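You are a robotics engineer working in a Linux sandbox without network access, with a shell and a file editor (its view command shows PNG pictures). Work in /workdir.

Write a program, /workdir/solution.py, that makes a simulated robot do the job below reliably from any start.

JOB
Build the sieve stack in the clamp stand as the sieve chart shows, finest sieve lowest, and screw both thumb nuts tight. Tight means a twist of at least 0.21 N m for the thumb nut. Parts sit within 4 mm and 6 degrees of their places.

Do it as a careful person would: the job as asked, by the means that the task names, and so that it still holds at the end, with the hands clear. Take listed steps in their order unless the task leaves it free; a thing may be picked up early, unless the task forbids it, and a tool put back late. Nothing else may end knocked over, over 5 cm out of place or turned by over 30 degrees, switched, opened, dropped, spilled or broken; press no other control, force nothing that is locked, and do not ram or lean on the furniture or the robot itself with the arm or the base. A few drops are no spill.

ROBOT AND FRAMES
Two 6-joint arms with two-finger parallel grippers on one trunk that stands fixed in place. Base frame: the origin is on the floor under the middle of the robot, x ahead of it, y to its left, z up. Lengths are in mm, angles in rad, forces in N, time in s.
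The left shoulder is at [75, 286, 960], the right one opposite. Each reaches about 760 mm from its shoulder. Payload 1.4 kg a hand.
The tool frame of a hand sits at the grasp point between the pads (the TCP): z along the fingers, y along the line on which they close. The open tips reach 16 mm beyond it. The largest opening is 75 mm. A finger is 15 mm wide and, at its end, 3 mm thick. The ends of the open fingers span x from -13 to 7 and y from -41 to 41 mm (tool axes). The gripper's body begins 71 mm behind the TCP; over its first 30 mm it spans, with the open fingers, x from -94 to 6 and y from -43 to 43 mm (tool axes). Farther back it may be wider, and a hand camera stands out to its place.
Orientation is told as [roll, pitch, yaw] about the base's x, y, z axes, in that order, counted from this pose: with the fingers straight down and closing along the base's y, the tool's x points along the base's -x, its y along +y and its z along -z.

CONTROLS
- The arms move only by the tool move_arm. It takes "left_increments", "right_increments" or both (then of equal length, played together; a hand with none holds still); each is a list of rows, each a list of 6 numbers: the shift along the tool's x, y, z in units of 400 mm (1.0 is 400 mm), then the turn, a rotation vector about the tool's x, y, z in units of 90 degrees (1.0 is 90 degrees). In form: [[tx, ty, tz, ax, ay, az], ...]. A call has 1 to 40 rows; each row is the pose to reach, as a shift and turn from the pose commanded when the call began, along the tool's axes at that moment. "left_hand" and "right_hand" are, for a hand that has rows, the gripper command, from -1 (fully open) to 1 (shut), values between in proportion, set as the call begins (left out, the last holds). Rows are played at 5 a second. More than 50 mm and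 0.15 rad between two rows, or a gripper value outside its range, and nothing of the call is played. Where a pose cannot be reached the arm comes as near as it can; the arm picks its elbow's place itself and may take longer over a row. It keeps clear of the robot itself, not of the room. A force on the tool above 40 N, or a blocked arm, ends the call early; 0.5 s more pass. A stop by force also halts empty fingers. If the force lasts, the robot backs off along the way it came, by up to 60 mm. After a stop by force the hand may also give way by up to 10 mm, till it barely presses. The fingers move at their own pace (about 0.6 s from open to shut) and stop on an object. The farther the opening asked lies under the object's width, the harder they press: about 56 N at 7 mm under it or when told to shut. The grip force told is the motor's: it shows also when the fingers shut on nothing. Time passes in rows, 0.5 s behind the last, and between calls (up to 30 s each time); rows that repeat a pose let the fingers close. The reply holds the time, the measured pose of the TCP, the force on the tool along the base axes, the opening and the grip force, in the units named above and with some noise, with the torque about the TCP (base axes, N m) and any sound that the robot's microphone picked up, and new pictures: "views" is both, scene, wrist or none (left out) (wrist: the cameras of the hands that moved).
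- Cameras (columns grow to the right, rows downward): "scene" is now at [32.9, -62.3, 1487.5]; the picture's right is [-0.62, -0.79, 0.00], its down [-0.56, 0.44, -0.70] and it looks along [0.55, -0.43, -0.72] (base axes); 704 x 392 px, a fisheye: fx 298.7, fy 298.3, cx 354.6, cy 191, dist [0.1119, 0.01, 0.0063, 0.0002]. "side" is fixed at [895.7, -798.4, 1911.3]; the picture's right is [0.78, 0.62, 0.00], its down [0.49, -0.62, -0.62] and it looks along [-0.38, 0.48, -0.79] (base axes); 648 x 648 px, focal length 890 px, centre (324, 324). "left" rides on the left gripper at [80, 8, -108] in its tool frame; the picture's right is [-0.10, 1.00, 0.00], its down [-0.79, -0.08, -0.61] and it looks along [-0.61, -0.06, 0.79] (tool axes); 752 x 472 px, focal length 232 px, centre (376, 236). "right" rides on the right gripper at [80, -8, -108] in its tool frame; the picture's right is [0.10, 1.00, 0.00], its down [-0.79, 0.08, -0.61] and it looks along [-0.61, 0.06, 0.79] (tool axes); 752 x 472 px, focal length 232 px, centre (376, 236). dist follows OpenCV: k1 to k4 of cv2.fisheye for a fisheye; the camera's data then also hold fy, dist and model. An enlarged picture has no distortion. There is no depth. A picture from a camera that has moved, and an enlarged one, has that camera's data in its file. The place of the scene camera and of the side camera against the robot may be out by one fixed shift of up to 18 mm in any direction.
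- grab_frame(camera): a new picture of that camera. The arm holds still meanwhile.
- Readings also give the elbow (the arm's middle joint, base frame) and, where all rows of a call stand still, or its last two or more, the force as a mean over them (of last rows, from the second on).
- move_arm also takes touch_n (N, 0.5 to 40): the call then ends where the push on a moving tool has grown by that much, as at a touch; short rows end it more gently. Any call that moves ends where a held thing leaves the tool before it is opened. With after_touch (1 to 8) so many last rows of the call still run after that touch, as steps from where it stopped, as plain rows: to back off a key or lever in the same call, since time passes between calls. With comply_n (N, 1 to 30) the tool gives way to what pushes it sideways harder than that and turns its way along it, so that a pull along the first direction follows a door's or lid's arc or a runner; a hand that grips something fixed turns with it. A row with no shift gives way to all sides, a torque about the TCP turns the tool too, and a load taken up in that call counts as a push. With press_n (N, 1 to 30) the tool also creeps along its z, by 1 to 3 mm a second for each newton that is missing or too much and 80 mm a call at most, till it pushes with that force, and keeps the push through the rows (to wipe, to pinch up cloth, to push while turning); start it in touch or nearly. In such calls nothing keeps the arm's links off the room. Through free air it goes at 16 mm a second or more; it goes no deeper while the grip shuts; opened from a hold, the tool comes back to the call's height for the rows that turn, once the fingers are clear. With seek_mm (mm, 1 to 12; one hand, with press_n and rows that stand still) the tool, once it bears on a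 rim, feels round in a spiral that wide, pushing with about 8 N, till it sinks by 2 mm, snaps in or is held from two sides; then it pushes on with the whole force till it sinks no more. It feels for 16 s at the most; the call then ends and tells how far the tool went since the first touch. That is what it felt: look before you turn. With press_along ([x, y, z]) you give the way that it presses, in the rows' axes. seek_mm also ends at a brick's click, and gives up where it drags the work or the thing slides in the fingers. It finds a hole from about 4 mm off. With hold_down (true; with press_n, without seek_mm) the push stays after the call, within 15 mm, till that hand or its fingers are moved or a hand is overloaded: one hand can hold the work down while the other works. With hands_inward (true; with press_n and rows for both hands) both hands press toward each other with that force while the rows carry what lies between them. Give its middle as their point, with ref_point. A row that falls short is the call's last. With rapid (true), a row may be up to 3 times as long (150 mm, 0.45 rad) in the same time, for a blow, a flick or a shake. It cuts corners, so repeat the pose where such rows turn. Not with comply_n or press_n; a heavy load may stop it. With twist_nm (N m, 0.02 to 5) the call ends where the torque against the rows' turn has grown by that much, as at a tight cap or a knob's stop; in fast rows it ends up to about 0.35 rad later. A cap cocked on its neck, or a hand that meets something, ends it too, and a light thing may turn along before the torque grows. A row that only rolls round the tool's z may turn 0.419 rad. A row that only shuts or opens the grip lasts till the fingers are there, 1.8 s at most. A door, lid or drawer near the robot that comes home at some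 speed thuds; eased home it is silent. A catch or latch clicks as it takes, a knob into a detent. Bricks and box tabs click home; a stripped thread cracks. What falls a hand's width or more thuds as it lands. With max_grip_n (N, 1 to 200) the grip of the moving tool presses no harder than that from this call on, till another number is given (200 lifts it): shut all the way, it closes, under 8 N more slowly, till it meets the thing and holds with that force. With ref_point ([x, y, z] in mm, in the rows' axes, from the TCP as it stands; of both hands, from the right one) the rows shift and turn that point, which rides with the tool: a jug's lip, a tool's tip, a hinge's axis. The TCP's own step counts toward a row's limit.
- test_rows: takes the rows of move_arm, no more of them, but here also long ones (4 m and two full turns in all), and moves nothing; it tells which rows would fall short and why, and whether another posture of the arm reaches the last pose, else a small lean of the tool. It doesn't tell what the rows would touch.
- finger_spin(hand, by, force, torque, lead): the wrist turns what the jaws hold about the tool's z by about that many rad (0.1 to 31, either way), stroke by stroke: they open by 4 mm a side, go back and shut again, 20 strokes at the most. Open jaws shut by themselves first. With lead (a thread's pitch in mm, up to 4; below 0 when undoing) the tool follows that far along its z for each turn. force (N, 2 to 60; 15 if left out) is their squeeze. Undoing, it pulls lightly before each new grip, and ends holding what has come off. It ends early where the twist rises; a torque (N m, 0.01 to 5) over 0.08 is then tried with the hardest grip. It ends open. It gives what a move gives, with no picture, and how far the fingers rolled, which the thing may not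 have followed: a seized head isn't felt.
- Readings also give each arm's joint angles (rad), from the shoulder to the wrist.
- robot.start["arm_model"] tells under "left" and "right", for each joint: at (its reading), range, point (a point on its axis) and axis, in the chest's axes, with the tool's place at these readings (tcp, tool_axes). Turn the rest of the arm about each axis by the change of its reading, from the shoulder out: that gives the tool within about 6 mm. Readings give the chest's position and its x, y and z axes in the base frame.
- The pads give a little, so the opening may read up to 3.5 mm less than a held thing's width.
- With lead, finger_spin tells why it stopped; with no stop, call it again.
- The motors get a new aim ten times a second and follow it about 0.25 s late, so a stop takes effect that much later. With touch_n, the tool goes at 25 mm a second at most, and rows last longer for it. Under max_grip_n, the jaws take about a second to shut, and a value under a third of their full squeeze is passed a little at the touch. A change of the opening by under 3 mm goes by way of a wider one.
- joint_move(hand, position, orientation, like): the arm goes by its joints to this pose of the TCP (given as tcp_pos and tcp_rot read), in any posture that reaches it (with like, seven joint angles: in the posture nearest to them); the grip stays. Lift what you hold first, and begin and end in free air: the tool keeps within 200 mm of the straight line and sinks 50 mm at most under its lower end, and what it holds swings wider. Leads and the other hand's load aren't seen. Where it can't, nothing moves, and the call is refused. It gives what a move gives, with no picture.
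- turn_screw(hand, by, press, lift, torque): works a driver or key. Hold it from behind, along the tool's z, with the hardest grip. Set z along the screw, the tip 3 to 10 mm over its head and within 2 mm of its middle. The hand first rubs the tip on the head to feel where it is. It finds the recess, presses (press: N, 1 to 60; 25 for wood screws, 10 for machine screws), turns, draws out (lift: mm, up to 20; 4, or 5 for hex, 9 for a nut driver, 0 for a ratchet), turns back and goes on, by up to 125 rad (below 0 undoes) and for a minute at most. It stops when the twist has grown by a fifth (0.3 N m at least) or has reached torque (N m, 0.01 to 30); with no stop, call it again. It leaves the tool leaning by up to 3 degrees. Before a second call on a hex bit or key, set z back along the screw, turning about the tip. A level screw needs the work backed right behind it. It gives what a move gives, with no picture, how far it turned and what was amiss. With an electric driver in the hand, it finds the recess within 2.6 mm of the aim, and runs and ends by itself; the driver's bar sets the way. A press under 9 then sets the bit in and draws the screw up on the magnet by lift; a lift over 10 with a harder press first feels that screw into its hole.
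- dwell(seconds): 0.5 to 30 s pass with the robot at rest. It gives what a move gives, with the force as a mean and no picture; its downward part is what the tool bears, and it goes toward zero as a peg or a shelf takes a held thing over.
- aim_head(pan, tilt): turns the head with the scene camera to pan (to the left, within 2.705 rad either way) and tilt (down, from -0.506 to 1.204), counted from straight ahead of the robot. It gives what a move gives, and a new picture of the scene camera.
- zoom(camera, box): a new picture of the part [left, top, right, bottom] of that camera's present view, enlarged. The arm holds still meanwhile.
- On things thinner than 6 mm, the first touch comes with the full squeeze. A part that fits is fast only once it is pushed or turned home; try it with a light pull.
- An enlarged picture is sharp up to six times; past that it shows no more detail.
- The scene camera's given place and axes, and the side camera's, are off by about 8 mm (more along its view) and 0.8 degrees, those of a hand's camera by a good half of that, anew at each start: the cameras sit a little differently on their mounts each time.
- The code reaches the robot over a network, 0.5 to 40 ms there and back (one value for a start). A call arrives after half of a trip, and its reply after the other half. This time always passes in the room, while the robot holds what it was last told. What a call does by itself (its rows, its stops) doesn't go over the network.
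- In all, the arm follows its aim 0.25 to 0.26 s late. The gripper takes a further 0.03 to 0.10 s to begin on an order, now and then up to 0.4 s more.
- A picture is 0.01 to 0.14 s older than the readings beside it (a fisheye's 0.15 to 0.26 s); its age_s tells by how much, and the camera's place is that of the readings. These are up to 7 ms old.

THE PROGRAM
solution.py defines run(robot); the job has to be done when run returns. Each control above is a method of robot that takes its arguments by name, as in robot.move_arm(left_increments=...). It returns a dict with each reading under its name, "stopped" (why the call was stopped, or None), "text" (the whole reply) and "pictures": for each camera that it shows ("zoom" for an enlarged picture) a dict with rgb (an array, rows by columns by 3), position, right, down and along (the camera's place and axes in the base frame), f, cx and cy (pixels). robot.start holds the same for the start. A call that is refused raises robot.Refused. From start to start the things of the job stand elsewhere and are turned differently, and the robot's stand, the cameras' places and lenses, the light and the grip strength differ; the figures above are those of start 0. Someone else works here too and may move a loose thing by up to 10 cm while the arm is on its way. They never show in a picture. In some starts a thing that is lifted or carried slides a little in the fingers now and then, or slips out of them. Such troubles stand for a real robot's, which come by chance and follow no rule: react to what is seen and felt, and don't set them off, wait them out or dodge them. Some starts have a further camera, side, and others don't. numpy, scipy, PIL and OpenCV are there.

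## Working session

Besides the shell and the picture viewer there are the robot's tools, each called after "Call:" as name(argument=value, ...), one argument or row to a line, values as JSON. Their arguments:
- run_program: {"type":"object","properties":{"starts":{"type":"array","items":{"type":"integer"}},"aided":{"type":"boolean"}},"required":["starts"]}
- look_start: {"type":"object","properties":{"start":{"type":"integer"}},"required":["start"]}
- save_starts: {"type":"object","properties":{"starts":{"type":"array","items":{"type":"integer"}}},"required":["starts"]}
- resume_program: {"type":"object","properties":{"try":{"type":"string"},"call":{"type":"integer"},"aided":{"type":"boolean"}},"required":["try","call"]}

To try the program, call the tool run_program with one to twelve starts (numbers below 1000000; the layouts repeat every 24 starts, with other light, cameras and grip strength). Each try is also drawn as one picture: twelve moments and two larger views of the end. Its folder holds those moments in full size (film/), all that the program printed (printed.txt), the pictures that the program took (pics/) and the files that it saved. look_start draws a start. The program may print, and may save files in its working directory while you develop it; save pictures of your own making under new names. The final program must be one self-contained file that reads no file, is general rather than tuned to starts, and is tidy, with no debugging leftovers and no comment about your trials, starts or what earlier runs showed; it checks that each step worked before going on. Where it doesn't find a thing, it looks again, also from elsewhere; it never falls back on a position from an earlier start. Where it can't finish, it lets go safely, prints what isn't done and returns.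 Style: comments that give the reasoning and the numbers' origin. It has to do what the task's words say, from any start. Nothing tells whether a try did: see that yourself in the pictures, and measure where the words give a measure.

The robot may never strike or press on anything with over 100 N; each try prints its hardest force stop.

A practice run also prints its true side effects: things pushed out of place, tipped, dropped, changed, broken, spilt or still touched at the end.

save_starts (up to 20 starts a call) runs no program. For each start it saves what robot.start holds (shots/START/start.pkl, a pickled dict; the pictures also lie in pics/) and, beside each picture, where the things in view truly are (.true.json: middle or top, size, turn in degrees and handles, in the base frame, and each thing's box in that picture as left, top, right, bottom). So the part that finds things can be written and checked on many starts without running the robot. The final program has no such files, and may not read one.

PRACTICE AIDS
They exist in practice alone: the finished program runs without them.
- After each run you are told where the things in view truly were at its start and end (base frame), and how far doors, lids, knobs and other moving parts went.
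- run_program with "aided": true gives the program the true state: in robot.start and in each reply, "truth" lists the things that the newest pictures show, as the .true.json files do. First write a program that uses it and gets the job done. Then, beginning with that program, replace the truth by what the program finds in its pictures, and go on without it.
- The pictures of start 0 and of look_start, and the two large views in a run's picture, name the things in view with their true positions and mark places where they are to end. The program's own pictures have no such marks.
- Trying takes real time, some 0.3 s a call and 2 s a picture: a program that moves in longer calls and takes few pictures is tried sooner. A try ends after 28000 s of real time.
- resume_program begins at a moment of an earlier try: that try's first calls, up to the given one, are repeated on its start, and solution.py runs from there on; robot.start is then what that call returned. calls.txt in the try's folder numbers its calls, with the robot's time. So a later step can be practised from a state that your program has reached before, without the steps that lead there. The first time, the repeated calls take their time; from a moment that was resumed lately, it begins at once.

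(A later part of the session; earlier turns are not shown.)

```bash
cd /workdir && cat src/a_base.py src/f_plan.py src/h_nuts.py src/i_run.py
```

```text
"""Build the sieve stack in the clamp stand and tighten both thumb nuts.

The head camera finds the parts. Every grip and every fit is then guided by the
camera of the working hand, since the arm's readings are further off (some mm,
2 to 6 degrees) than the fits allow (1.5 to 2.5 mm). Lengths are in mm, angles
in rad, and a pose is a pair (position, axes as the columns of a matrix).
"""
import contextlib
import functools
import itertools
from collections import Counter, namedtuple

import cv2
import numpy as np
from scipy.optimize import linear_sum_assignment
from scipy.spatial import ConvexHull
from scipy.spatial.transform import Rotation

DEG = np.pi / 180
X, Y, Z = np.eye(3)
LEVEL = np.eye(3)
FINGERS_DOWN = np.diag([-1.0, 1.0, -1.0])


class Trouble(Exception):
    """A step did not work; the text says what was seen or felt."""


class Slipped(Trouble):
    """What the fingers held has left them."""


def turn(vector):
    return Rotation.from_rotvec(vector).as_matrix()


def turn_vector(axes):
    return Rotation.from_matrix(axes).as_rotvec()


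def turn_onto(a, b):
    """The smallest rotation that takes the unit vector a onto b."""
    axis = np.cross(a, b)
    return turn(unit(axis) * np.arctan2(norm(axis), a @ b))


def norm(v):
    return np.linalg.norm(v, axis=-1)


def unit(v):
    return v / (norm(v)[..., None] + 1e-12)


def at_most(v, length):
    return min(norm(v), length) * unit(v)


def flat(v):
    return v * (1, 1, 0)


def bearing(v):
    return np.arctan2(v[1], v[0])


def ahead(yaw):
    return np.array([np.cos(yaw), np.sin(yaw), 0.0])


def wrap(angle, period=2 * np.pi):
    return (angle + period / 2) % period - period / 2


def lean(axes):
    return np.arccos(np.clip(axes[2, 2], -1, 1))


def compose(a, b):
    """Pose b, given in the frame of pose a, in the frame that a is given in."""
    return a[0] + a[1] @ b[0], a[1] @ b[1]


def inverse(pose):
    return -pose[1].T @ pose[0], pose[1].T


def hand_axes(yaw, tilt):
    """Tool axes with the fingers leaning by tilt from straight down toward yaw."""
    return turn(Z * yaw) @ turn(-Y * tilt) @ FINGERS_DOWN


# ---------------------------------------------------------------------------
# Planning: which arm takes a part, and how the hand is turned at both ends.
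# ---------------------------------------------------------------------------

# For each shape: the opening that leaves it free, the one that holds it, and the
# fingertips' height on it. A sieve is held from inside by spreading the fingers:
# around it they would not pass between the rods.
Grip = namedtuple("Grip", "free holding height")
GRIPS = {SIEVE: Grip(15, 42, 8.5), LID: Grip(48, 0, 10.5), BAR: Grip(48, 0, 2.5),
         SLEEVE: Grip(44, 0, 3.5), NUT: Grip(50, 0, 3.5)}

# The top of the stand is in reach of a tilted hand only, but beyond 52 degrees
# the camera under the hand would meet the bench.
BENCH_TILTS = np.arange(32, 53, 2) * DEG
LEVEL_TILTS = np.arange(76, 93, 2) * DEG
HOVER = 45.0  # this far over a part the fingertips clear it, wherever it truly is
RETREAT = 80.0  # this far back the fingertips are clear of the stand and the bar
LIFT_OUT = 27.0  # takes the fingertips 5 mm over the rim of the sieve that they were in
AMPLE = 14.0  # more ease than this gains nothing


def grip_on(shape, tilt):
    """The hand's pose in the frame of a part that it holds, heading along the part's x.
    The fingertips' lowest corners lie on the part's axis, so the pads bear along its height."""
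    axes = hand_axes(0, tilt)
    corner = axes @ (7, 0, 16)
    position = GRIPS[shape].height * Z - corner
    if shape is SIEVE:
        position[0] = -1.0  # the fingers' edges then meet the rim evenly, ahead and behind
    elif tilt > BENCH_TILTS[-1]:
        position[0] = -22.0  # keeps the bar's near end out of the gripper's body
    return position, axes


def standing(position, yaw):
    return position, turn(Z * yaw)


def together(eases):
    """The ease of a whole: a little under that of its tightest spot, so that the others count too."""
    return AMPLE - norm(AMPLE - np.minimum(eases, AMPLE))


class Carry:
    """A way to move a part: ease is the room, in mm, that its tightest spot leaves."""

    def __init__(self, ease, arm, tilt, pick_yaw, place_yaw):
        self.ease, self.arm, self.tilt, self.pick_yaw, self.place_yaw = ease, arm, tilt, pick_yaw, place_yaw


class End:
    """One end of a carry: the part's position, the hand's possible headings (any, if None),
    the stations (back, up) about it that the hand must reach, and the posts around it."""

    def __init__(self, position, yaws, stations, posts):
        self.position, self.yaws, self.stations, self.posts = position, yaws, stations, posts

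    def best_yaw(self, arm, shape, tilt, bench):
        """(ease, yaw) of the best heading. 33 mm of stretch and 9 mm of clearance
        are ample, and then the heading straight out from the shoulder wins."""
        straight = bearing(self.position - arm.base)
        options = []
        for yaw in straight + np.arange(-70, 71, 7) * DEG if self.yaws is None else self.yaws:
            hand = compose(standing(self.position, yaw), grip_on(shape, tilt))
            poses = [moved(hand, up * Z - back * ahead(yaw)) for back, up in self.stations]
            reach = arm.reach(poses)
            room = arm.clearances(poses, max(GRIPS[shape][:2]) - 6, self.posts, bench).min() if reach > -10 else 0
            options.append((together([0.7 * (reach - 3), 1.6 * room]) - 2 * abs(wrap(yaw - straight)), yaw))
        return max(options)


def plan_carry(arms, shape, pick, place, bench, tilts=BENCH_TILTS):
    """The easiest way from one end to the other. The part stays level, so the tilt is the same at both."""
    carries = []
    for arm, tilt in itertools.product(arms, tilts):
        eases, yaws = zip(*(end.best_yaw(arm, shape, tilt, bench) for end in (pick, place)))
        # Between equals, a moderate tilt, the nearer arm and a way that has not yet failed are preferred.
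        ease = (together(eases) - 0.2 * abs(tilt - tilts[3]) / DEG
                + 0.005 * arm.side * (pick.position - place.position)[1]
                - 1.5 * sum(abs(tilt - tried) < 3 * DEG for tried in arm.tilts_tried))
        carries.append(Carry(ease, arm, tilt, *yaws))
    return max(carries, key=lambda carry: carry.ease)


# ---------------------------------------------------------------------------
# Screwing the nuts down.
# ---------------------------------------------------------------------------

THREAD_PITCH = 1.25  # M8
NUT_TILT = 74 * DEG  # gives the longest swings, 105 to 140 degrees
NUT_OPENING = 46.0  # 9 mm of room on each side of the head while the hand swings back
TIGHT = 0.26  # N m: the 0.21 that is asked for, and twice the reading's noise on top
HOME = 0.42  # N m: as much again as rubbing on the sleeve can take before the nut is home
# The stand is so light that a hand on a nut rocks and drags it, and 0.3 N m turn it.
# So the hand also presses it onto the bench, with this many N while the nut runs free and after.
LIGHT_PIN, FIRM_PIN = 8.0, 14.0
PACE = 0.1  # rad a row; any faster, the soft wrist strays from the arc by several mm


class Swing:
    """No hand can stand upright over a rod, so a nut is taken from the side and turned
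    by swinging the whole hand about it, stroke by stroke, clockwise as seen from above."""

    def __init__(self, job, nut):
        self.job, self.nut = job, nut
        self.arm, arc = max(self.free_arcs(), key=lambda option: len(option[1]))
        if len(arc) < 8:
            raise Trouble("no hand has room to swing about the nut")
        # The wrist's play is taken up in the first 8 degrees, before the fingers shut.
        self.yaws = np.linspace(arc[0] - 8 * DEG, arc[-1], 6)
        self.entry = arc[0] - min(45 * DEG, (arc[0] - arc[-1]) / 2)
        self.aims = []  # the commands for the turning point and for each of the yaws
        self.at_start = None  # the arm's offset and skew where a stroke begins
        self.friction = []  # the twist that the joints' friction alone shows
        self.twist = 0.0  # the highest that the nut has been given

    def place(self):
        return compose(self.job.stand.pose, self.nut.pose)

    def grip(self, yaw, back=0):
        """The head's middle lies 10 mm up, and 3 mm beyond the TCP it is well within the pads."""
        return self.place()[0] + 10 * Z - (3 + back) * ahead(yaw), hand_axes(yaw, NUT_TILT)

    def free_arcs(self):
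        job = self.job
        posts = job.posts()
        posts = posts[norm(posts[:, :2] - self.place()[0][:2]) > 6]
        yaws = job.facing() + np.arange(100, -101, -5) * DEG
        poses = [self.grip(yaw) for yaw in yaws]
        for arm in job.arms:
            free = arm.clearances(poses, NUT_OPENING, posts, job.bench) > 9
            free &= [arm.reach([pose]) > 12 for pose in poses]
            for arc in np.split(np.arange(len(yaws)), np.flatnonzero(np.diff(free)) + 1):
                yield arm, yaws[arc[free[arc]]]

    def look(self, reach=10):
        """Correct the hand's pose by the stand and the nut, and return the nut's height over its sleeve."""
        view = self.job.sight_stand(self.arm, reach, self.place())
        nut = Part("nut", NUT, self.place())
        fit = locate(view, NUT, nut.pose, 2.5, 0.5 * DEG, 0, self.job.hiding(self.arm, nut))
        if fit.support < chance_support(NUT):
            raise Trouble("the nut is not to be seen on its rod")
        shift = fit.pose[0] - nut.pose[0]
        self.arm.correct(moved(nut.pose, flat(shift) / 2), nut.pose)
        self.nut.pose = moved(self.nut.pose, shift * Z)
        return self.nut.pose[0][2] - NUT_SEAT

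    def lack(self, yaw):
        return self.grip(yaw)[0] - self.arm.pose[0]

    def arc(self, aims, angle):
        return [pose for a, b in itertools.pairwise(aims) for pose in between(a, b, 50, angle)]

    def sweep(self, aims, **options):
        self.arm.play(aims + aims[-1:], **options)

    def __enter__(self):
        """Put the open fingers around the nut."""
        job, arm = self.job, self.arm
        arm.set_opening(NUT_OPENING)
        job.travel(arm, self.grip(self.entry, 70))
        job.assemble(without=self.nut)
        job.sight_stand(arm, 25)
        arm.settle(self.grip(self.entry, 35), 2, 3)
        self.look(8)
        arm.settle(self.grip(self.entry), 2, 3)
        return self

    def rehearse(self):
        """A light push tips the stand, so the swing is first made with open
        fingers, to learn the commands that keep them centred on the nut."""
        arm = self.arm
        self.look()
        arm.move(self.grip(self.yaws[0] + 8 * DEG))
        self.aims = [arm.aim]
        for yaw in self.yaws:
            arm.move(self.grip(yaw))
            self.friction.append(arm.torque)
            self.look()
            self.aims.append(moved(arm.aim, self.lack(yaw)))
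            self.at_start = self.at_start or (arm.offset, arm.skew)

    def __exit__(self, *_):
        arm = self.arm
        arm.set_opening(NUT_OPENING)
        arm.settle(self.grip(self.entry), 3, 4)
        arm.move(self.grip(self.entry, 85))
        self.job.assemble()

    def swing_back(self):
        """Go to where a stroke begins. Returns the nut's height."""
        arm = self.arm
        for _ in range(4):
            way = [aim for aim in self.aims[:0:-1] if heading(aim[1]) > heading(arm.aim[1])]
            self.sweep(self.arc([arm.aim, *way, *self.aims[:2]], PACE))
            arm.offset, arm.skew = self.at_start
            height = self.look()
            self.at_start = arm.offset, arm.skew
            # Of the first 2 mm, half is the arm's scatter. More means that the stand has moved.
            lack = self.lack(self.yaws[0])
            self.aims = [moved(aim, lack - at_most(lack, 2) / 2) for aim in self.aims]
            if norm(flat(lack)) < 2.5:
                return height
        raise Trouble("the fingers do not come to rest around the nut")

    def shut(self, force):
        self.arm.set_opening(0, force)
        if not 23 < self.arm.gap < 30:
            raise Trouble(f"the fingers read {self.arm.gap:.0f} mm on a head of 28 mm")

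    def stroke(self):
        """Turn the free-running nut in one go. If that ends early, the next look tells how things stand."""
        self.shut(20)
        aims = self.arc([self.aims[1], *self.aims[1:], self.aims[-1]], PACE)
        with contextlib.suppress(Trouble):
            self.sweep([self.arm.pressing(aim, LIGHT_PIN) for aim in aims] + aims[-1:], twist_nm=TIGHT)
        self.arm.set_opening(NUT_OPENING)

    def run_down(self):
        """Turn the nut till it is a stroke or so short of its sleeve."""
        advance = THREAD_PITCH * np.ptp(self.yaws) / (2 * np.pi)
        for _ in range(2 * int((THREAD_START - NUT_SEAT) / advance)):
            height = self.swing_back()
            if height < advance + 0.2:
                return
            self.stroke()
        raise Trouble(f"the nut stays {height:.1f} mm over its sleeve")

    def stand_turns_along(self):
        """Whether the hand has turned 4 degrees less against the stand than its motors tell."""
        self.job.sight_stand(self.arm, 15, self.place(), 3 * DEG)
        return turn_vector(self.arm.skew @ self.at_start[1].T)[2] > 4 * DEG

    def firm_stroke(self):
        """Turn with a hard grip, and read the twist every 8 degrees, so that the stand
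        cannot be turned by much more. Returns whether the nut has come to a stop."""
        arm = self.arm
        self.shut(55)
        try:
            for aim in self.arc([self.aims[1], *self.aims[1:]], 8.3 * DEG):
                self.sweep([arm.pressing(aim, FIRM_PIN)])
                twist = arm.torque - np.mean(self.friction)
                self.twist = max(self.twist, twist)
                if twist > HOME or twist > TIGHT and self.stand_turns_along():
                    return True
            return False
        finally:
            self.sweep([aim])
            arm.set_opening(NUT_OPENING)

    def tighten(self):
        # Three turns take up far more than any slack in the stack; by then the fingers only slide.
        for _ in range(int(6 * np.pi / np.ptp(self.yaws))):
            self.swing_back()
            if self.firm_stroke():
                break
        if self.twist < TIGHT:
            raise Trouble(f"the twist on the nut rises to {self.twist:.2f} N m only")
        print(f"A nut is tight at {self.twist:.2f} N m.")


def screw(job, which, *stages):
    """Take a nut, the right (0) or the left (1), through these stages."""
    with Swing(job, [part for part in job.fitted if part.shape is NUT][which]) as swing:
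        swing.rehearse()
        for stage in stages:
            stage(swing)


# ---------------------------------------------------------------------------
# The whole job.
# ---------------------------------------------------------------------------

TRIES = 8


def steps_of(job):
    """The steps as (what they do, how). The bar rocks on the lid's knob, so neither nut
    gets tight before both are down; and as one gets tight, the stand may turn a little."""
    return [("find the parts", job.survey),
            *((f"fit the {name}", job.fit_next) for name, _ in SEATS),
            ("run the right nut down", lambda: screw(job, 0, Swing.run_down)),
            ("screw the left nut tight", lambda: screw(job, 1, Swing.run_down, Swing.tighten)),
            ("find the stand again", job.survey),
            ("screw the right nut tight", lambda: screw(job, 0, Swing.tighten)),
            ("look the finished stack over", job.survey)]


def attempt(job, what, step):
    """Do a step. After a failure the hand is emptied and all is looked for anew."""
    for failures in range(TRIES):
        try:
            if failures:
                job.back_out()
                job.survey()
            step()
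            return True
        except (Trouble, job.robot.Refused) as trouble:
            print(f"Could not {what}: {trouble}.")
    return False


def clear_hands(job):
    """Put down whatever is held and park the arms."""
    for step in (job.back_out, job.park_all):
        try:
            step()
        except (Trouble, job.robot.Refused) as trouble:
            print(f"Could not clear the hands: {trouble}.")


def run(robot):
    job = Job(robot)
    steps = steps_of(job)
    while steps and attempt(job, *steps[0]):
        steps.pop(0)
    clear_hands(job)
    if steps:
        print("Not done: " + ", ".join(what for what, _ in steps) + ".")
    else:
        print("The stack is built and both nuts are tight.")
```

```bash
cd /workdir && cat dev/b.sh dev/lg.sh dev/harness.py dev/m0.py dev/m1.py; ls runs | tail -20
```

```text
#!/bin/bash
# dev/b.sh MAIN [RUN CALL]: builds a development solution.py
cd /workdir; { cat src/*.py dev/harness.py; if [ -n "$2" ]; then echo "RESUME = ('$2', $3)"; else echo "RESUME = None"; fi; cat dev/$1.py; } > solution.py; python3 -m py_compile solution.py
#!/bin/bash
# dev/lg.sh RUN a b [grep]: log lines of calls a..b
awk -v a=$2 -v b=$3 '{n=($1=="!!")?$2:$1; if (n+0>0) c=n+0; if (c>=a && c<=b) print}' /workdir/runs/$1/log.txt | grep -E "${4:-.}" | sed -E 's/ +/ /g; s/ [0-9.]+s$//; s/\[ /[/g' | cut -c1-130
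# ---- development harness (never part of the final program) ----
import pickle, io, traceback, time, os
from PIL import Image
np.set_printoptions(precision=1, suppress=True, linewidth=200, legacy='1.25')
G = globals()
_print = print; _log = open('log.txt', 'w')
def print(*a, **k):
    t = str(a[0])
    if t.startswith('Could not'): a = (SPY.n, *a)
    _print(*a, file=_log, flush=True)
    if not t.startswith(('  ', '==')) and ' PICK ' not in t: _print(*a)
SHN = {id(G[k]): k for k in ('SIEVE','LID','BAR','SLEEVE','NUT','STAND','FINGERTIPS')}
class Spy:
    def __init__(s, robot, n=0):
        s.r = robot; s.n = n; s.start = robot.start; s.Refused = robot.Refused; s.truth = robot.start.get('truth'); s.t = 0; s.last = {}; s.cost = {}
    def __getattr__(s, name):
        def call(**k):
            s.n += 1; t0 = time.time(); r = getattr(s.r, name)(**k); s.cost.setdefault(name, []).append(time.time() - t0)
            if r.get('truth') and r.get('pictures'): s.truth = r['truth']
            s.t = r.get('t', s.t)
            if 'left_tcp_pos' in r: s.last = r
            odd = [x for x in r if 'reach' in x or 'sound' in x or 'heard' in x]
            if r.get('stopped') or odd: print(f'  !! {s.n}', r.get('stopped'), [(x[:40], str(r[x])[:80]) for x in odd])
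            return r
        return call
SPY = None; T0 = time.time()
def _draw(view, shape, pose, others, im=None, col=(0,255,255)):
    im = np.ascontiguousarray(view.rgb.astype(np.uint8)).copy() if im is None else im
    P, T, _ = shape.edges(pose, view.eye, others); px, _ = view.outline(pose, P, T)
    for u, v in px[view.shows(px)]: cv2.circle(im, (int(round(u)), int(round(v))), 1, col, -1)
    return im
class _P(pickle.Pickler):
    def persistent_id(s, o):
        if o is SPY: return 'SPY'
        if id(o) in SHN: return SHN[id(o)]
        if isinstance(o, type) and G.get(o.__name__) is o and o.__module__ == Job.__module__: return o.__name__
    def reducer_override(s, o):
        if not isinstance(o, type) and type(o).__module__ == Job.__module__: return (object.__new__, (type(o),), {k: v for k, v in o.__dict__.items() if k not in ('smooth', 'maps')})
        return NotImplemented
class _U(pickle.Unpickler):
    def persistent_load(s, k): return G[k]
def dump(o, f):
    with open(f, 'wb') as h: _P(h).dump(o)
def load(f): return _U(open(f, 'rb')).load()
_locate = locate; _last = [None, None]; FITS = []
def locate(v, shape, guess, reach, tilt, yaw=0.0, others=()):
    t0 = time.time(); fit = _locate(v, shape, guess, reach, tilt, yaw, others)
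    nm = SHN.get(id(shape), 'ASM'); extra = ''; drawn = shape
    at = np.zeros(3) if nm not in ('ASM', 'STAND') else Z * np.clip(v.eye[2] - 50 - guess[0][2], 0, 240)
    if nm == 'ASM' and fit.slides is not None:
        drawn = Shape(shape.bodies, shape.step, (), shape.places + fit.slides); extra = f'top {(guess[1] @ drawn.places[min(len(drawn.places) - 1, 11)])[:2]}'
    print(f'  {SPY.n} {nm} r{reach:g} s{fit.support:.2f} d', fit.pose[0] + fit.pose[1] @ at - guess[0] - guess[1] @ at, 'a', turn_vector(fit.pose[1] @ guess[1].T) / DEG, extra, f'{time.time()-t0:.1f}s')
    im = _draw(v, drawn, fit.pose, others, _last[1] if _last[0] == SPY.n else None, (255,0,255) if _last[0] == SPY.n else (0,255,255)); _last[:] = SPY.n, im
    Image.fromarray(im[::-1, ::-1]).save(f'f{SPY.n:04d}.jpg', quality=80)
    FITS.append(dict(n=SPY.n, sum=int(v.rgb.astype(np.int64).sum()), cam=(v.eye, v.axes, v.f, v.centre), shape=_desc(shape), guess=guess, reach=reach, tilt=tilt, yaw=yaw, others=[(_desc(s), p) for s, p in others], pose=fit.pose, support=fit.support, slides=fit.slides))
    return fit
def _desc(s):
    if id(s) in SHN: return SHN[id(s)]
    if type(s.bodies[0]) is Hull:
        P = s.bodies[1].planes; return ('GRIPPER', 2 * P[np.argmin(P[:, 1]), 3])
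    return ('ASM', [(next(k for k in SHN.values() if G[k].bodies[0] is b), at.copy()) for b, at in zip(s.bodies[4:], s.places[4:])])
def tr(names, near):
    C = [t for t in SPY.truth or [] if any(n in t['name'] for n in names)]
    return min(C, key=lambda t: norm(np.array(t['centre']) - near)) if C else None
def wrap_method(cls, name, before=None, after=None):
    f = getattr(cls, name, None)
    if f is None: return
    def g(s, *a, **k):
        if before: before(s, *a, **k)
        r = f(s, *a, **k)
        if after: after(s, r, *a, **k)
        return r
    setattr(cls, name, g)
def _fit_after(job, miss, arm, seat, *a):
    p = compose(arm.pose, arm.hold); nm = arm.held.name.split()[-1]
    t = tr(['test sieve' if nm == 'sieve' else nm], p[0]); s = tr(['clamp stand'], p[0]); extra = ''
    if t and s:
        T = np.array(t['centre'], float) - t['size'][2] / 2 * Z - np.array([*s['centre'][:2], 775]); extra = f"true {T - (seat[0] - job.stand.pose[0])} tilt {t.get('tilt')} yaw {t['yaw']} stand {s['centre'][:2]} {s['yaw']} {s.get('tilt')}"
    print(f'  {SPY.n} miss', miss, f'lean {lean(p[1])/DEG:.1f} gap {arm.gap}', extra)
wrap_method(Job, 'sight_fit', after=_fit_after)
wrap_method(Job, 'pick', before=lambda j, c, p: print(f'{SPY.n} t={SPY.t:.0f} PICK {p.name}', p.pose[0], f'{c.arm.name} tilt {c.tilt/DEG:.0f} yaw {c.pick_yaw/DEG:.0f}/{c.place_yaw/DEG:.0f} ease {c.ease:.0f}'),
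            after=lambda j, r, c, p: print(f'  held gap {c.arm.gap} hold', c.arm.hold[0], 'offset', c.arm.offset, 'skew', turn_vector(c.arm.skew) / DEG))
wrap_method(Job, 'survey', after=lambda j, r, *a, **k: print(f'  {SPY.n}', "survey", len(j.loose), 'of', len(j.to_fit), 'bench', round(j.bench, 1), j.stand.pose[0]))
wrap_method(Arm, 'lower', after=lambda a, r, goal, *x, **k: print(f'  {SPY.n} lowered', a.pose[0] - goal[0], 'cmd', a.aim[0] - a.reading[0]))
MOVES = []
wrap_method(Arm, 'play', after=lambda a, r, aims, *x, **k: MOVES.append((SPY.n, a.name, a.aim, a.reading, a.gap, SPY.last[a.name + '_force'], SPY.last[a.name + '_wrist_torque'], (len(aims), SPY.last[a.name + '_grasp_force']))))
def checkpoint(job):
    dump(job, f'state{SPY.n:04d}.pkl'); print(f'== checkpoint {SPY.n} t {SPY.t:.0f} wall {time.time() - T0:.0f}')
def tru(p):
    t = tr(['nut'], p); s = tr(['clamp stand'], p)
    return f"nut {t and (t['centre'], t['yaw'])} st {s and (s['centre'][:2], s['yaw'], s.get('tilt'))}".replace('.0', '')
wrap_method(Swing, 'swing_back', after=lambda s, h: print(f'  {SPY.n} h {h:.2f}', s.lack(s.yaws[0]), tru(s.place()[0])))
wrap_method(Swing, 'rehearse', after=lambda s, h: print(f'  {SPY.n} rehearsed', s.arm.name, s.yaws / DEG, s.friction))
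wrap_method(Swing, 'firm_stroke', before=lambda s: setattr(s, 'm0', len(MOVES)), after=lambda s, r: print(f'  {SPY.n} firm', r, ' '.join(f'{100 * (m[6][2] - np.mean(s.friction)):.0f}' for m in MOVES[s.m0:]), 'Fz', MOVES[-3][5][2]))
def run(robot):
    global SPY
    SPY = Spy(robot, RESUME[1] if RESUME else 0)
    try:
        main(load(f'/workdir/runs/{RESUME[0]}/state{RESUME[1]:04d}.pkl') if RESUME else None)
    except Exception: print(traceback.format_exc()[-900:])
    dump(FITS, 'fits.pkl'); dump(MOVES, 'moves.pkl'); print('calls', SPY.n, 't', SPY.t, 'wall', round(time.time() - T0), {k: (len(v), round(sum(v))) for k, v in SPY.cost.items()})
def main(job):
    if job is None: job = Job(SPY); job.done = 0
    else: job.assemble()
    steps = steps_of(job)[job.done:]
    while steps and attempt(job, *steps[0]):
        steps.pop(0); job.done += 1; checkpoint(job)
    clear_hands(job); print('left', len(steps))
TRIES = 4
def main(job):
    if job is None: job = Job(SPY); job.done = 0
    else: job.assemble()
    steps = steps_of(job)[job.done:14]
    while steps and attempt(job, *steps[0]):
        steps.pop(0); job.done += 1; checkpoint(job)
    if steps: clear_hands(job)
    print('left', len(steps))
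030_start60
031_start51
031_start54
032_start0
033_start0
034_start50
034_start53
035_start53
036_start52
036_start55
037_start61
037_start84
038_start108
038_start85
039_start127
039_start132
039_start134
039_start135
039_start138
039_start142
```

```bash
cd /workdir && cat src/b_shapes.py src/c_vision.py
```

```text
# ---------------------------------------------------------------------------
# Shapes: each body tells which edges it shows to an eye, and what it hides.
# ---------------------------------------------------------------------------

class Turned:
    """A body of revolution. The profile (r, z) runs up the outside and back
    down the inside; creases numbers the corners that show even face on."""

    def __init__(self, profile, creases):
        self.start = np.array(profile, float)
        self.end = np.roll(self.start, -1, 0)
        self.normal = unit((self.end - self.start)[:, ::-1] * (1, -1))
        self.creases = creases
        radius, top = self.start.max(0)
        self.box = Hull(list(itertools.product((-radius, radius), (-radius, radius), (self.start[0, 1], top))))

    def edges(self, eye, step):
        reach, facing = norm(eye[:2]) + 1e-9, bearing(eye)
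        for i, (r, z) in enumerate(self.start):
            before, after = self.normal[i - 1], self.normal[i]
            if r > 0:
                angle = np.arange(0, 2 * np.pi, step / r)
                view = np.c_[reach * np.cos(angle - facing) - r, np.full(len(angle), eye[2] - z)]
                fronts = (view @ before > 0).astype(int) + (view @ after > 0)
                convex = before[0] * after[1] > before[1] * after[0]
                angle = angle[(fronts == 1) & convex | (fronts == 2) & (i in self.creases)]
                out = np.c_[np.cos(angle), np.sin(angle), 0 * angle]
                yield r * out + z * Z, np.cross(Z, out)
            # A wall's outline runs where the view grazes it.
            length = norm(self.end[i] - self.start[i])
            if after[0] > 0.5 and length > 2:
                cosine = (r - after[1] / after[0] * (eye[2] - z)) / reach
                for side in (-1, 1) if abs(cosine) < 1 else ():
                    out = ahead(facing + side * np.arccos(cosine))
                    along = after[0] * Z - after[1] * out
                    yield line_points(r * out + z * Z, along, length, step)

    def hides(self, points, eye):
        ray = unit(eye - points)[:, None]
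        p = points[:, None]
        (r0, z0), (r1, z1) = self.start.T, self.end.T
        level = z0 == z1
        slope = (r1 - r0) / np.where(level, 1, z1 - z0)
        # Hits within 1.5 mm are the edge's own surface.
        near, far = 1.5, norm(eye - points)[:, None]
        with np.errstate(all="ignore"):
            t = (z0 - p[..., 2]) / ray[..., 2]
            r = norm(p[..., :2] + t[..., None] * ray[..., :2])
            hit = level & (t > near) & (t < far) & ((r - r0) * (r - r1) < 0)
            radius, growth = r0 + slope * (p[..., 2] - z0), slope * ray[..., 2]
            a = (ray[..., :2] ** 2).sum(-1) - growth ** 2
            b = (ray[..., :2] * p[..., :2]).sum(-1) - radius * growth
            root = np.sqrt(b * b - a * ((p[..., :2] ** 2).sum(-1) - radius ** 2))
            for t in ((root - b) / a, (-root - b) / a):
                z = p[..., 2] + t * ray[..., 2]
                hit |= ~level & (t > near) & (t < far) & ((z - z0) * (z - z1) < 0)
        return hit.any(1)


class Hull:
    """A convex body that only hides things."""

    def __init__(self, corners):
        self.planes = np.unique(ConvexHull(corners).equations.round(6), axis=0)
        self.box = self

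    def edges(self, eye, step):
        return ()

    def hides(self, points, eye):
        depth = points @ self.planes[:, :3].T + self.planes[:, 3]
        rate = unit(eye - points) @ self.planes[:, :3].T + 1e-12
        t = -depth / rate
        enter = np.where(rate < 0, t, 1.5).max(1)
        return np.where(rate > 0, t, 1e9).min(1) > enter + 0.1


class Block(Hull):
    """A box with upright bores, given as (x, radius)."""

    def __init__(self, size, bores=()):
        self.half = np.array(size) / 2
        self.middle = self.half * Z
        self.bores = bores
        super().__init__([self.middle + self.half * s for s in itertools.product((-1, 1), repeat=3)])

    def edges(self, eye, step):
        eye = eye - self.middle
        for k, s, t in itertools.product(range(3), (-1, 1), (-1, 1)):
            i, j = (k + 1) % 3, (k + 2) % 3
            if s * eye[i] > self.half[i] or t * eye[j] > self.half[j]:
                corner = self.middle + self.half * (s * LEVEL[i] + t * LEVEL[j] - LEVEL[k])
                yield line_points(corner, LEVEL[k], 2 * self.half[k], step)
        for x, r in self.bores if abs(eye[2]) > self.half[2] else ():
            angle = np.arange(0, 2 * np.pi, step / r / 2)
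            out = np.c_[np.cos(angle), np.sin(angle), 0 * angle]
            yield self.middle + x * X + np.sign(eye[2]) * self.half * Z + r * out, np.cross(Z, out)


class Wire:
    """A fixed outline, for a body that is always seen from the same side."""

    def __init__(self, corners):
        self.corners = np.array(corners, float)
        self.box = self

    def edges(self, eye, step):
        return [line_points(a, unit(b - a), norm(b - a), step) for a, b in itertools.pairwise(self.corners)]

    def hides(self, points, eye):
        return np.zeros(len(points), bool)


def line_points(start, along, length, step):
    n = max(1, round(length / step))
    return start + np.outer((np.arange(n) + 0.5) * length / n, along), np.tile(along, (n, 1))


class Shape:
    """Bodies that move as one. step is the spacing of the edge samples, and posts are upright
    cylinders (x, y, radius, height) that cover it, to keep clear of. Each body has
    its place in the shape's frame, and a play by which it may slide sideways from there."""

    def __init__(self, bodies, step, posts=(), places=0.0, plays=0.0):
        self.bodies, self.step, self.posts = bodies, step, posts
        self.places, self.plays = np.zeros((len(bodies), 3)) + places, np.zeros(len(bodies)) + plays

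    def joined(self, other, at, play):
        """This shape with another one set on it."""
        return Shape(self.bodies + other.bodies, self.step,
                     self.posts + [(x + at[0], y + at[1], r, top + at[2]) for x, y, r, top in other.posts],
                     np.r_[self.places, other.places + at], np.r_[self.plays, other.plays + play])

    def hides(self, pose, points, eye):
        points, eye = (points - pose[0]) @ pose[1], (eye - pose[0]) @ pose[1]
        hidden = np.zeros(len(points), bool)
        for body, at in zip(self.bodies, self.places):
            # Only lines of sight that pass through the body's box need a closer look.
            ask = np.flatnonzero(~hidden & body.box.hides(points - at, eye - at))
            hidden[ask] = body.hides(points[ask] - at, eye - at)
        return hidden

    def edges(self, pose, eye, others=()):
        """Points and tangents, in the shape's frame, and the bodies' numbers, of the edges
        that the eye sees past the shape itself and past others, a list of (shape, pose)."""
        found = [(points + at, tangents, np.full(len(points), number))
                 for number, (body, at) in enumerate(zip(self.bodies, self.places))
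                 for points, tangents in body.edges((eye - pose[0]) @ pose[1] - at, self.step)]
        edges = [np.concatenate(column) for column in zip(*found)]
        for shape, where in [(self, pose), *others]:
            seen = ~shape.hides(where, pose[0] + edges[0] @ pose[1].T, eye)
            edges = [column[seen] for column in edges]
        return edges


# The parts' sizes, as measured on the parts. Each frame sits under the middle
# of its part; the bar's and the stand's x runs through both holes or rods.
ROD_X, ROD_TOP, PLATE_TOP = 58.0, 246.0, 14.0
SPIGOT = 6.0  # how deep a sieve or the lid sits in the sieve below
PITCH = 30.0 - SPIGOT
LID_SEAT = PLATE_TOP + 7 * PITCH
BAR_SEAT = LID_SEAT + 22
SLEEVE_SEAT = BAR_SEAT + 12
NUT_SEAT = SLEEVE_SEAT + 16
THREAD_START = ROD_TOP - 7  # a nut slides on this far before its thread takes

ROD = Turned([(0, PLATE_TOP), (3.95, PLATE_TOP), (3.95, 218), (3.7, 218), (3.7, 245), (2.7, ROD_TOP), (0, ROD_TOP)],
             (2,))
RING = Turned([(26.8, PLATE_TOP), (30.5, PLATE_TOP), (30.5, 19), (26.8, 19)], range(4))
STAND = Shape([ROD, ROD, Block((149.5, 75, 12)), RING], 2.5,
              [(x, y, 29, 19) for x in (-52, 0, 52) for y in (-15, 15)]
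              + [(x, 0, 4, ROD_TOP) for x in (-ROD_X, ROD_X)], [-ROD_X * X, ROD_X * X, 2 * Z, 0 * Z])
SIEVE = Shape([Turned([(0, 0), (23.7, 0), (25.8, 2.2), (25.8, 6), (28, 6), (29, 6.7), (29, 7.9), (27.5, 9.1),
                       (27.5, 10.4), (27.5, 26.3), (29, 28.2), (29, 29), (28.4, 30), (27.2, 30), (26.5, 29.3),
                       (26.5, 7), (0, 7)], (8, 9, 14))], 1.5, [(0, 0, 29, 30)])
LID = Shape([Turned([(0, 0), (24, 0), (25.8, 2.2), (25.8, 6), (29, 6), (29, 8), (12, 8), (12, 21.2), (11.2, 22),
                     (0, 22)], (5, 6, 7))], 1.2, [(0, 0, 29, 8), (0, 0, 12, 22)])
BAR = Shape([Block((144, 24, 12), [(-ROD_X, 5.15), (ROD_X, 5.15)])], 2.0, [(x, 0, 14, 12) for x in range(-60, 61, 15)])
SLEEVE = Shape([Turned([(5, 0), (9.5, 0), (10, 0.5), (10, 15.5), (9.5, 16), (5, 16)], (3, 5))],
               0.6, [(0, 0, 10, 16)])
NUT = Shape([Turned([(4.2, 0), (7.5, 0), (8, 0.5), (8, 5), (13, 5), (14, 6), (14, 14), (13, 15), (4.2, 15)],
                    (6, 8))], 0.7, [(0, 0, 14, 15)])

# A finger in the tool frame: corners (x, z) of its wedge, and its thickness at each.
FINGER = [(7, 16, 2.5), (-4.5, 16, 2.5), (-55, -45, 20), (-92, -55, 24), (-92, -65, 26), (7, -65, 26)]
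# The outline that the fully open fingers show to their own camera.
FINGERTIPS = Shape([Wire(np.array([(7, 44.9, -12), (7, 43, -1.6), (7, 40, 15), (7, 37.5, 16), (-4.5, 37.5, 16),
                                   (-18, 37.5, 0.9)]) * (1, side, 1)) for side in (-1, 1)], 0.7)


def gripper(gap):
    """The fingers at this opening, and the body behind them."""
    return Shape([Hull([(x, side * (gap / 2 + k * thick), z) for x, z, thick in FINGER for k in (0, 1)])
                  for side in (-1, 1)] + [Hull(list(itertools.product((-94, 6), (-43, 43), (-101, -71))))], 1.0)


# ---------------------------------------------------------------------------
# Seeing: lay a shape's edges onto the edges in a picture.
# ---------------------------------------------------------------------------

DIRECTIONS = 12  # edge directions that the coarse search tells apart
SURE = 0.55  # a true outline finds edges along half to three quarters of its length
FAINT = 0.06  # an edge counts by half where the brightness changes by this share a pixel
PLAIN = (BAR, SLEEVE, NUT)  # small or straight outlines are the most easily mistaken


def shrunk(picture, scale):
    return cv2.resize(picture, None, fx=scale, fy=scale, interpolation=cv2.INTER_AREA)


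class View:
    """A picture and its pinhole camera; axes holds right, down and along as columns."""

    def __init__(self, rgb, eye, axes, f, centre):
        self.rgb, self.eye, self.axes, self.f, self.centre = rgb, eye, axes, f, np.array(centre, float)
        self.smooth = cv2.GaussianBlur(rgb.astype(np.float32), (0, 0), 0.8)
        self.maps = {}

    @classmethod
    def of(cls, picture, change=(np.zeros(3), LEVEL)):
        axes = turn(turn_vector(np.c_[picture["right"], picture["down"], picture["along"]].astype(float)))
        eye, axes = compose(change, (np.array(picture["position"], float), axes))
        return cls(np.asarray(picture["rgb"]), eye, axes, picture["f"], (picture["cx"], picture["cy"]))

    def pixels(self, points):
        local = (points - self.eye) @ self.axes
        return self.centre - 0.5 + self.f * local[..., :2] / np.maximum(local[..., 2:], 1.0)

    def shows(self, pixels, border=0):
        return ((pixels >= border) & (pixels <= np.array(self.rgb.shape[1::-1]) - 1 - border)).all(-1)

    def colours(self, pixels):
        grid = pixels.reshape(len(pixels), -1, 2).astype(np.float32)
        found = cv2.remap(self.smooth, grid, None, cv2.INTER_LINEAR, borderMode=cv2.BORDER_REPLICATE)
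        return found.reshape(*pixels.shape[:-1], 3)

    def outline(self, pose, points, tangents):
        """Where edge points appear, and the edges' normals there."""
        world = pose[0] + points @ pose[1].T
        pixels = self.pixels(world)
        along = unit(self.pixels(world + 0.1 * tangents @ pose[1].T) - pixels)
        return pixels, along[:, ::-1] * (1, -1)

    def edge_maps(self, scale):
        """For each direction, a shrunken map of how clearly an edge runs that way. Edges are found at a finer
        scale and thinned to their crests, so that close ones stay apart and soft shadows count for little."""
        finer = min(1.0, 2.5 * scale)
        small = np.log(shrunk(self.smooth, finer) + 20)  # so that edges in the shade count too
        gx, gy = (cv2.Sobel(small, cv2.CV_32F, i, 1 - i, scale=1 / 8) for i in (1, 0))
        xx, xy, yy = (np.einsum("ijk,ijk->ij", a, b) for a, b in ((gx, gx), (gx, gy), (gy, gy)))
        ways = np.float32([ahead(k * np.pi / DIRECTIONS)[:2] for k in range(DIRECTIONS)])
        slopes = [np.sqrt(np.abs(c * c * xx + 2 * c * s * xy + s * s * yy)) for c, s in ways]
        maps = []
        for k, (across, step) in enumerate(zip(slopes, ways.round().astype(int))):
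            crest = across >= np.maximum(np.roll(across, step, (1, 0)), np.roll(across, -step, (1, 0)))
            clear = crest * np.maximum(across - 1.5 * slopes[k - DIRECTIONS // 2], 0) / (across + FAINT)
            spread = cv2.GaussianBlur(shrunk(cv2.dilate(clear, np.ones((3, 3))), scale / finer), (0, 0), 0.6)
            maps.append(np.pad(spread[1:-1, 1:-1], 1))
        return np.array(maps)

    def edge_peaks(self, pixels, normals, span):
        """Offsets and clearness (0 to 1) of all edges within span pixels along each normal."""
        offsets = np.arange(-span - 2, span + 3)
        line = pixels[:, None] + offsets[:, None] * normals[:, None]
        sideways = (normals[:, ::-1] * (1, -1))[:, None]
        profile = sum(self.colours(line + k * sideways) for k in (-1.5, 0, 1.5)) / 3
        slope = norm(profile[:, 2:] - profile[:, :-2]) / 2
        before, here, after = slope[:, :-2], slope[:, 1:-1], slope[:, 2:]
        peak = (here >= before) & (here > after)
        exact = offsets[2:-2] + peak * (after - before) / np.maximum(4 * here - 2 * before - 2 * after, 1e-6)
        contrast = (here / (profile[:, 2:-2].mean(-1) + 25)) ** 2
        return exact, peak * contrast / (contrast + FAINT ** 2)


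def direction_bins(normals):
    return np.round(bearing(normals.T) * DIRECTIONS / np.pi).astype(int) % DIRECTIONS


class Fit:
    """A pose found in a picture. support is the share of the outline that
    lies on edges, and slides tells how far each body lies from its place."""

    def __init__(self, pose, support, slides=None):
        self.pose, self.support, self.slides = pose, support, slides


def chance_support(shape):
    """The support that an outline can find on mere clutter."""
    return 0.44 if shape in PLAIN else 0.34


def refine(view, shape, pose, guess, spread, others=(), start=1.2):
    """Pull the outline onto the edges near it, from start mm away down to a pixel.
    spread (along and about its own x, y and z) is how far the truth may lie from guess."""
    slides = np.zeros_like(shape.places)
    prior = 1 / np.square(np.r_[spread, np.repeat(shape.plays, 2)] + 1e-4)
    for stage, width in enumerate(start * np.array([1, 1, 0.7, 0.5, 0.35, 0.25, 0.15, 0.1])):
        if stage in (0, 3):
            edges = shape.edges(pose, view.eye, others)
            shown = view.shows(view.pixels(pose[0] + edges[0] @ pose[1].T), 4)
            if shown.sum() < 15:
                return Fit(pose, 0.0)
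            points, tangents, owners = (column[shown] for column in edges)
            pivot = points.mean(0)
        middle, world = pose[0] + pose[1] @ pivot, pose[0] + (points + slides[owners]) @ pose[1].T
        pixels, normals = view.outline(pose, points + slides[owners], tangents)
        sigma = max(width * view.f / norm(middle - view.eye), 0.9)
        offsets, clearness = view.edge_peaks(pixels, normals, int(2.5 * sigma) + 1)
        share = clearness * np.exp(-0.5 * (offsets / sigma) ** 2)
        miss = (share * offsets).sum(1) / (share.sum(1) + 1e-9)
        # Neighbouring samples err together, so each counts as good to 2 px only.
        weight = share.max(1) / max(2.0, sigma) ** 2
        moves = [*pose[1].T, *(np.cross(axis, world - middle) for axis in pose[1].T)]
        rates = np.stack([((view.pixels(world + 1e-3 * m) - pixels) * normals).sum(1) / 1e-3 for m in moves], 1)
        sliding = np.eye(len(slides))[owners, :, None] * rates[:, None, :2]
        rates = np.c_[rates, sliding.reshape(len(rates), -1)]
        lack = np.r_[(guess[0] + guess[1] @ pivot - middle) @ pose[1], turn_vector(pose[1].T @ guess[1]),
                     -slides[:, :2].ravel()]
        step = np.linalg.solve(np.diag(prior) + rates.T @ (rates * weight[:, None]),
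                               prior * lack + rates.T @ (miss * weight))
        axes = pose[1] @ turn(step[3:6])
        pose = middle + pose[1] @ step[:3] - axes @ pivot, axes
        slides[:, :2] += step[6:].reshape(-1, 2)
    return Fit(pose, share.max(1).mean(), slides)


def search(view, edges, guess, reach, angles, grain, count):
    """Try all poses within reach mm and these angles of guess, in steps of grain mm.
    Returns the best ones whose outlines differ in the picture."""
    points, tangents = edges
    pivot = points.mean(0)
    size = np.percentile(norm(points - pivot), 90)
    middle = guess[0] + guess[1] @ pivot
    scale = min(1.0, round((middle - view.eye) @ view.axes[:, 2] / view.f / grain, 2))
    if scale not in view.maps:
        view.maps[scale] = view.edge_maps(scale)
    maps = view.maps[scale]

    def steps(limit, step):
        n = int(limit / step + 0.5)
        return np.arange(-n, n + 1) * step

    # The steps in depth and angle shift the outline's far points by 1.2 and 2 grains.
    deep = 1.2 * grain * norm(middle - view.eye) / size
    shifts = np.array(list(itertools.product(*[steps(reach, grain)] * 2, steps(reach, deep))))
    shifts = shifts[norm(shifts) < reach + deep / 2] @ turn_onto(Z, unit(middle - view.eye)).T
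    found = []
    for vector in itertools.product(*(steps(angle, 2 * grain / size) for angle in angles)):
        axes = turn(vector) @ guess[1]
        _, normals = view.outline((middle, axes), points - pivot, tangents)
        x, y, z = (np.float32((middle - view.eye + (points - pivot) @ axes.T) @ view.axes).T[:, :, None]
                   + np.float32(shifts @ view.axes).T[:, None])
        u, v = (np.clip(np.int32(w / z * np.float32(view.f * scale) + np.float32(centre * scale)), 0, n - 1)
                for w, centre, n in zip((x, y), view.centre, maps.shape[:0:-1]))
        scores = maps[direction_bins(normals)[:, None], v, u].mean(0)
        top = np.argsort(-scores)[:12]
        found += zip(scores[top], zip(middle + shifts[top] - axes @ pivot, itertools.repeat(axes)))
    found.sort(key=lambda f: -f[0])
    best, outlines = [], []
    for score, pose in found:
        if len(best) == count or score < 0.75 * found[0][0]:
            break
        outline = view.pixels(pose[0] + points @ pose[1].T)
        if all(norm(outline - other).mean() > 1.5 / scale for other in outlines):
            best.append(pose)
            outlines.append(outline)
    return best


def locate(view, shape, guess, reach, tilt, yaw=0.0, others=()):
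    """Find a shape that lies within reach mm, tilt and yaw of guess. A wide search goes in coarse steps;
    as rims show several edges within 2 mm, each of its finds is then followed up in fine ones."""
    points, tangents, _ = shape.edges(guess, view.eye, others)
    shown = np.flatnonzero(view.shows(view.pixels(guess[0] + points @ guess[1].T)))
    if len(shown) < 15:
        return Fit(guess, 0.0)
    some = shown[np.linspace(0, len(shown) - 1, 110).astype(int)]
    edges, angles = (points[some], tangents[some]), np.array([tilt, tilt, yaw])
    fine = min(0.45 * shape.step, 0.8)
    grain = max(fine, reach / 15)
    poses = search(view, edges, guess, reach, angles, grain, 5)
    if grain > 1.3 * fine:
        poses = [near for pose in poses
                 for near in search(view, edges, pose, 2.5 * grain, np.minimum(angles, 1.2 * DEG), fine, 1)]
    spread = np.r_[[reach] * 3, angles] / 2
    return max((refine(view, shape, pose, guess, spread, others, fine) for pose in poses),
               key=lambda fit: fit.support)


def locate_widening(view, shape, guess, reach, tilt, yaw, others):
    """Like locate, but where the find is not sure, a search twice as wide gets its chance too."""
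    fit = locate(view, shape, guess, reach, tilt, yaw, others)
    if fit.support > SURE:
        return fit
    wider = locate(view, shape, guess, min(2 * reach + 6, 55), min(2.5 * tilt, 12 * DEG), min(2.5 * yaw, 12 * DEG),
                   others)
    return wider if wider.support > fit.support + (0.1 if shape in PLAIN else 0.03) else fit
```

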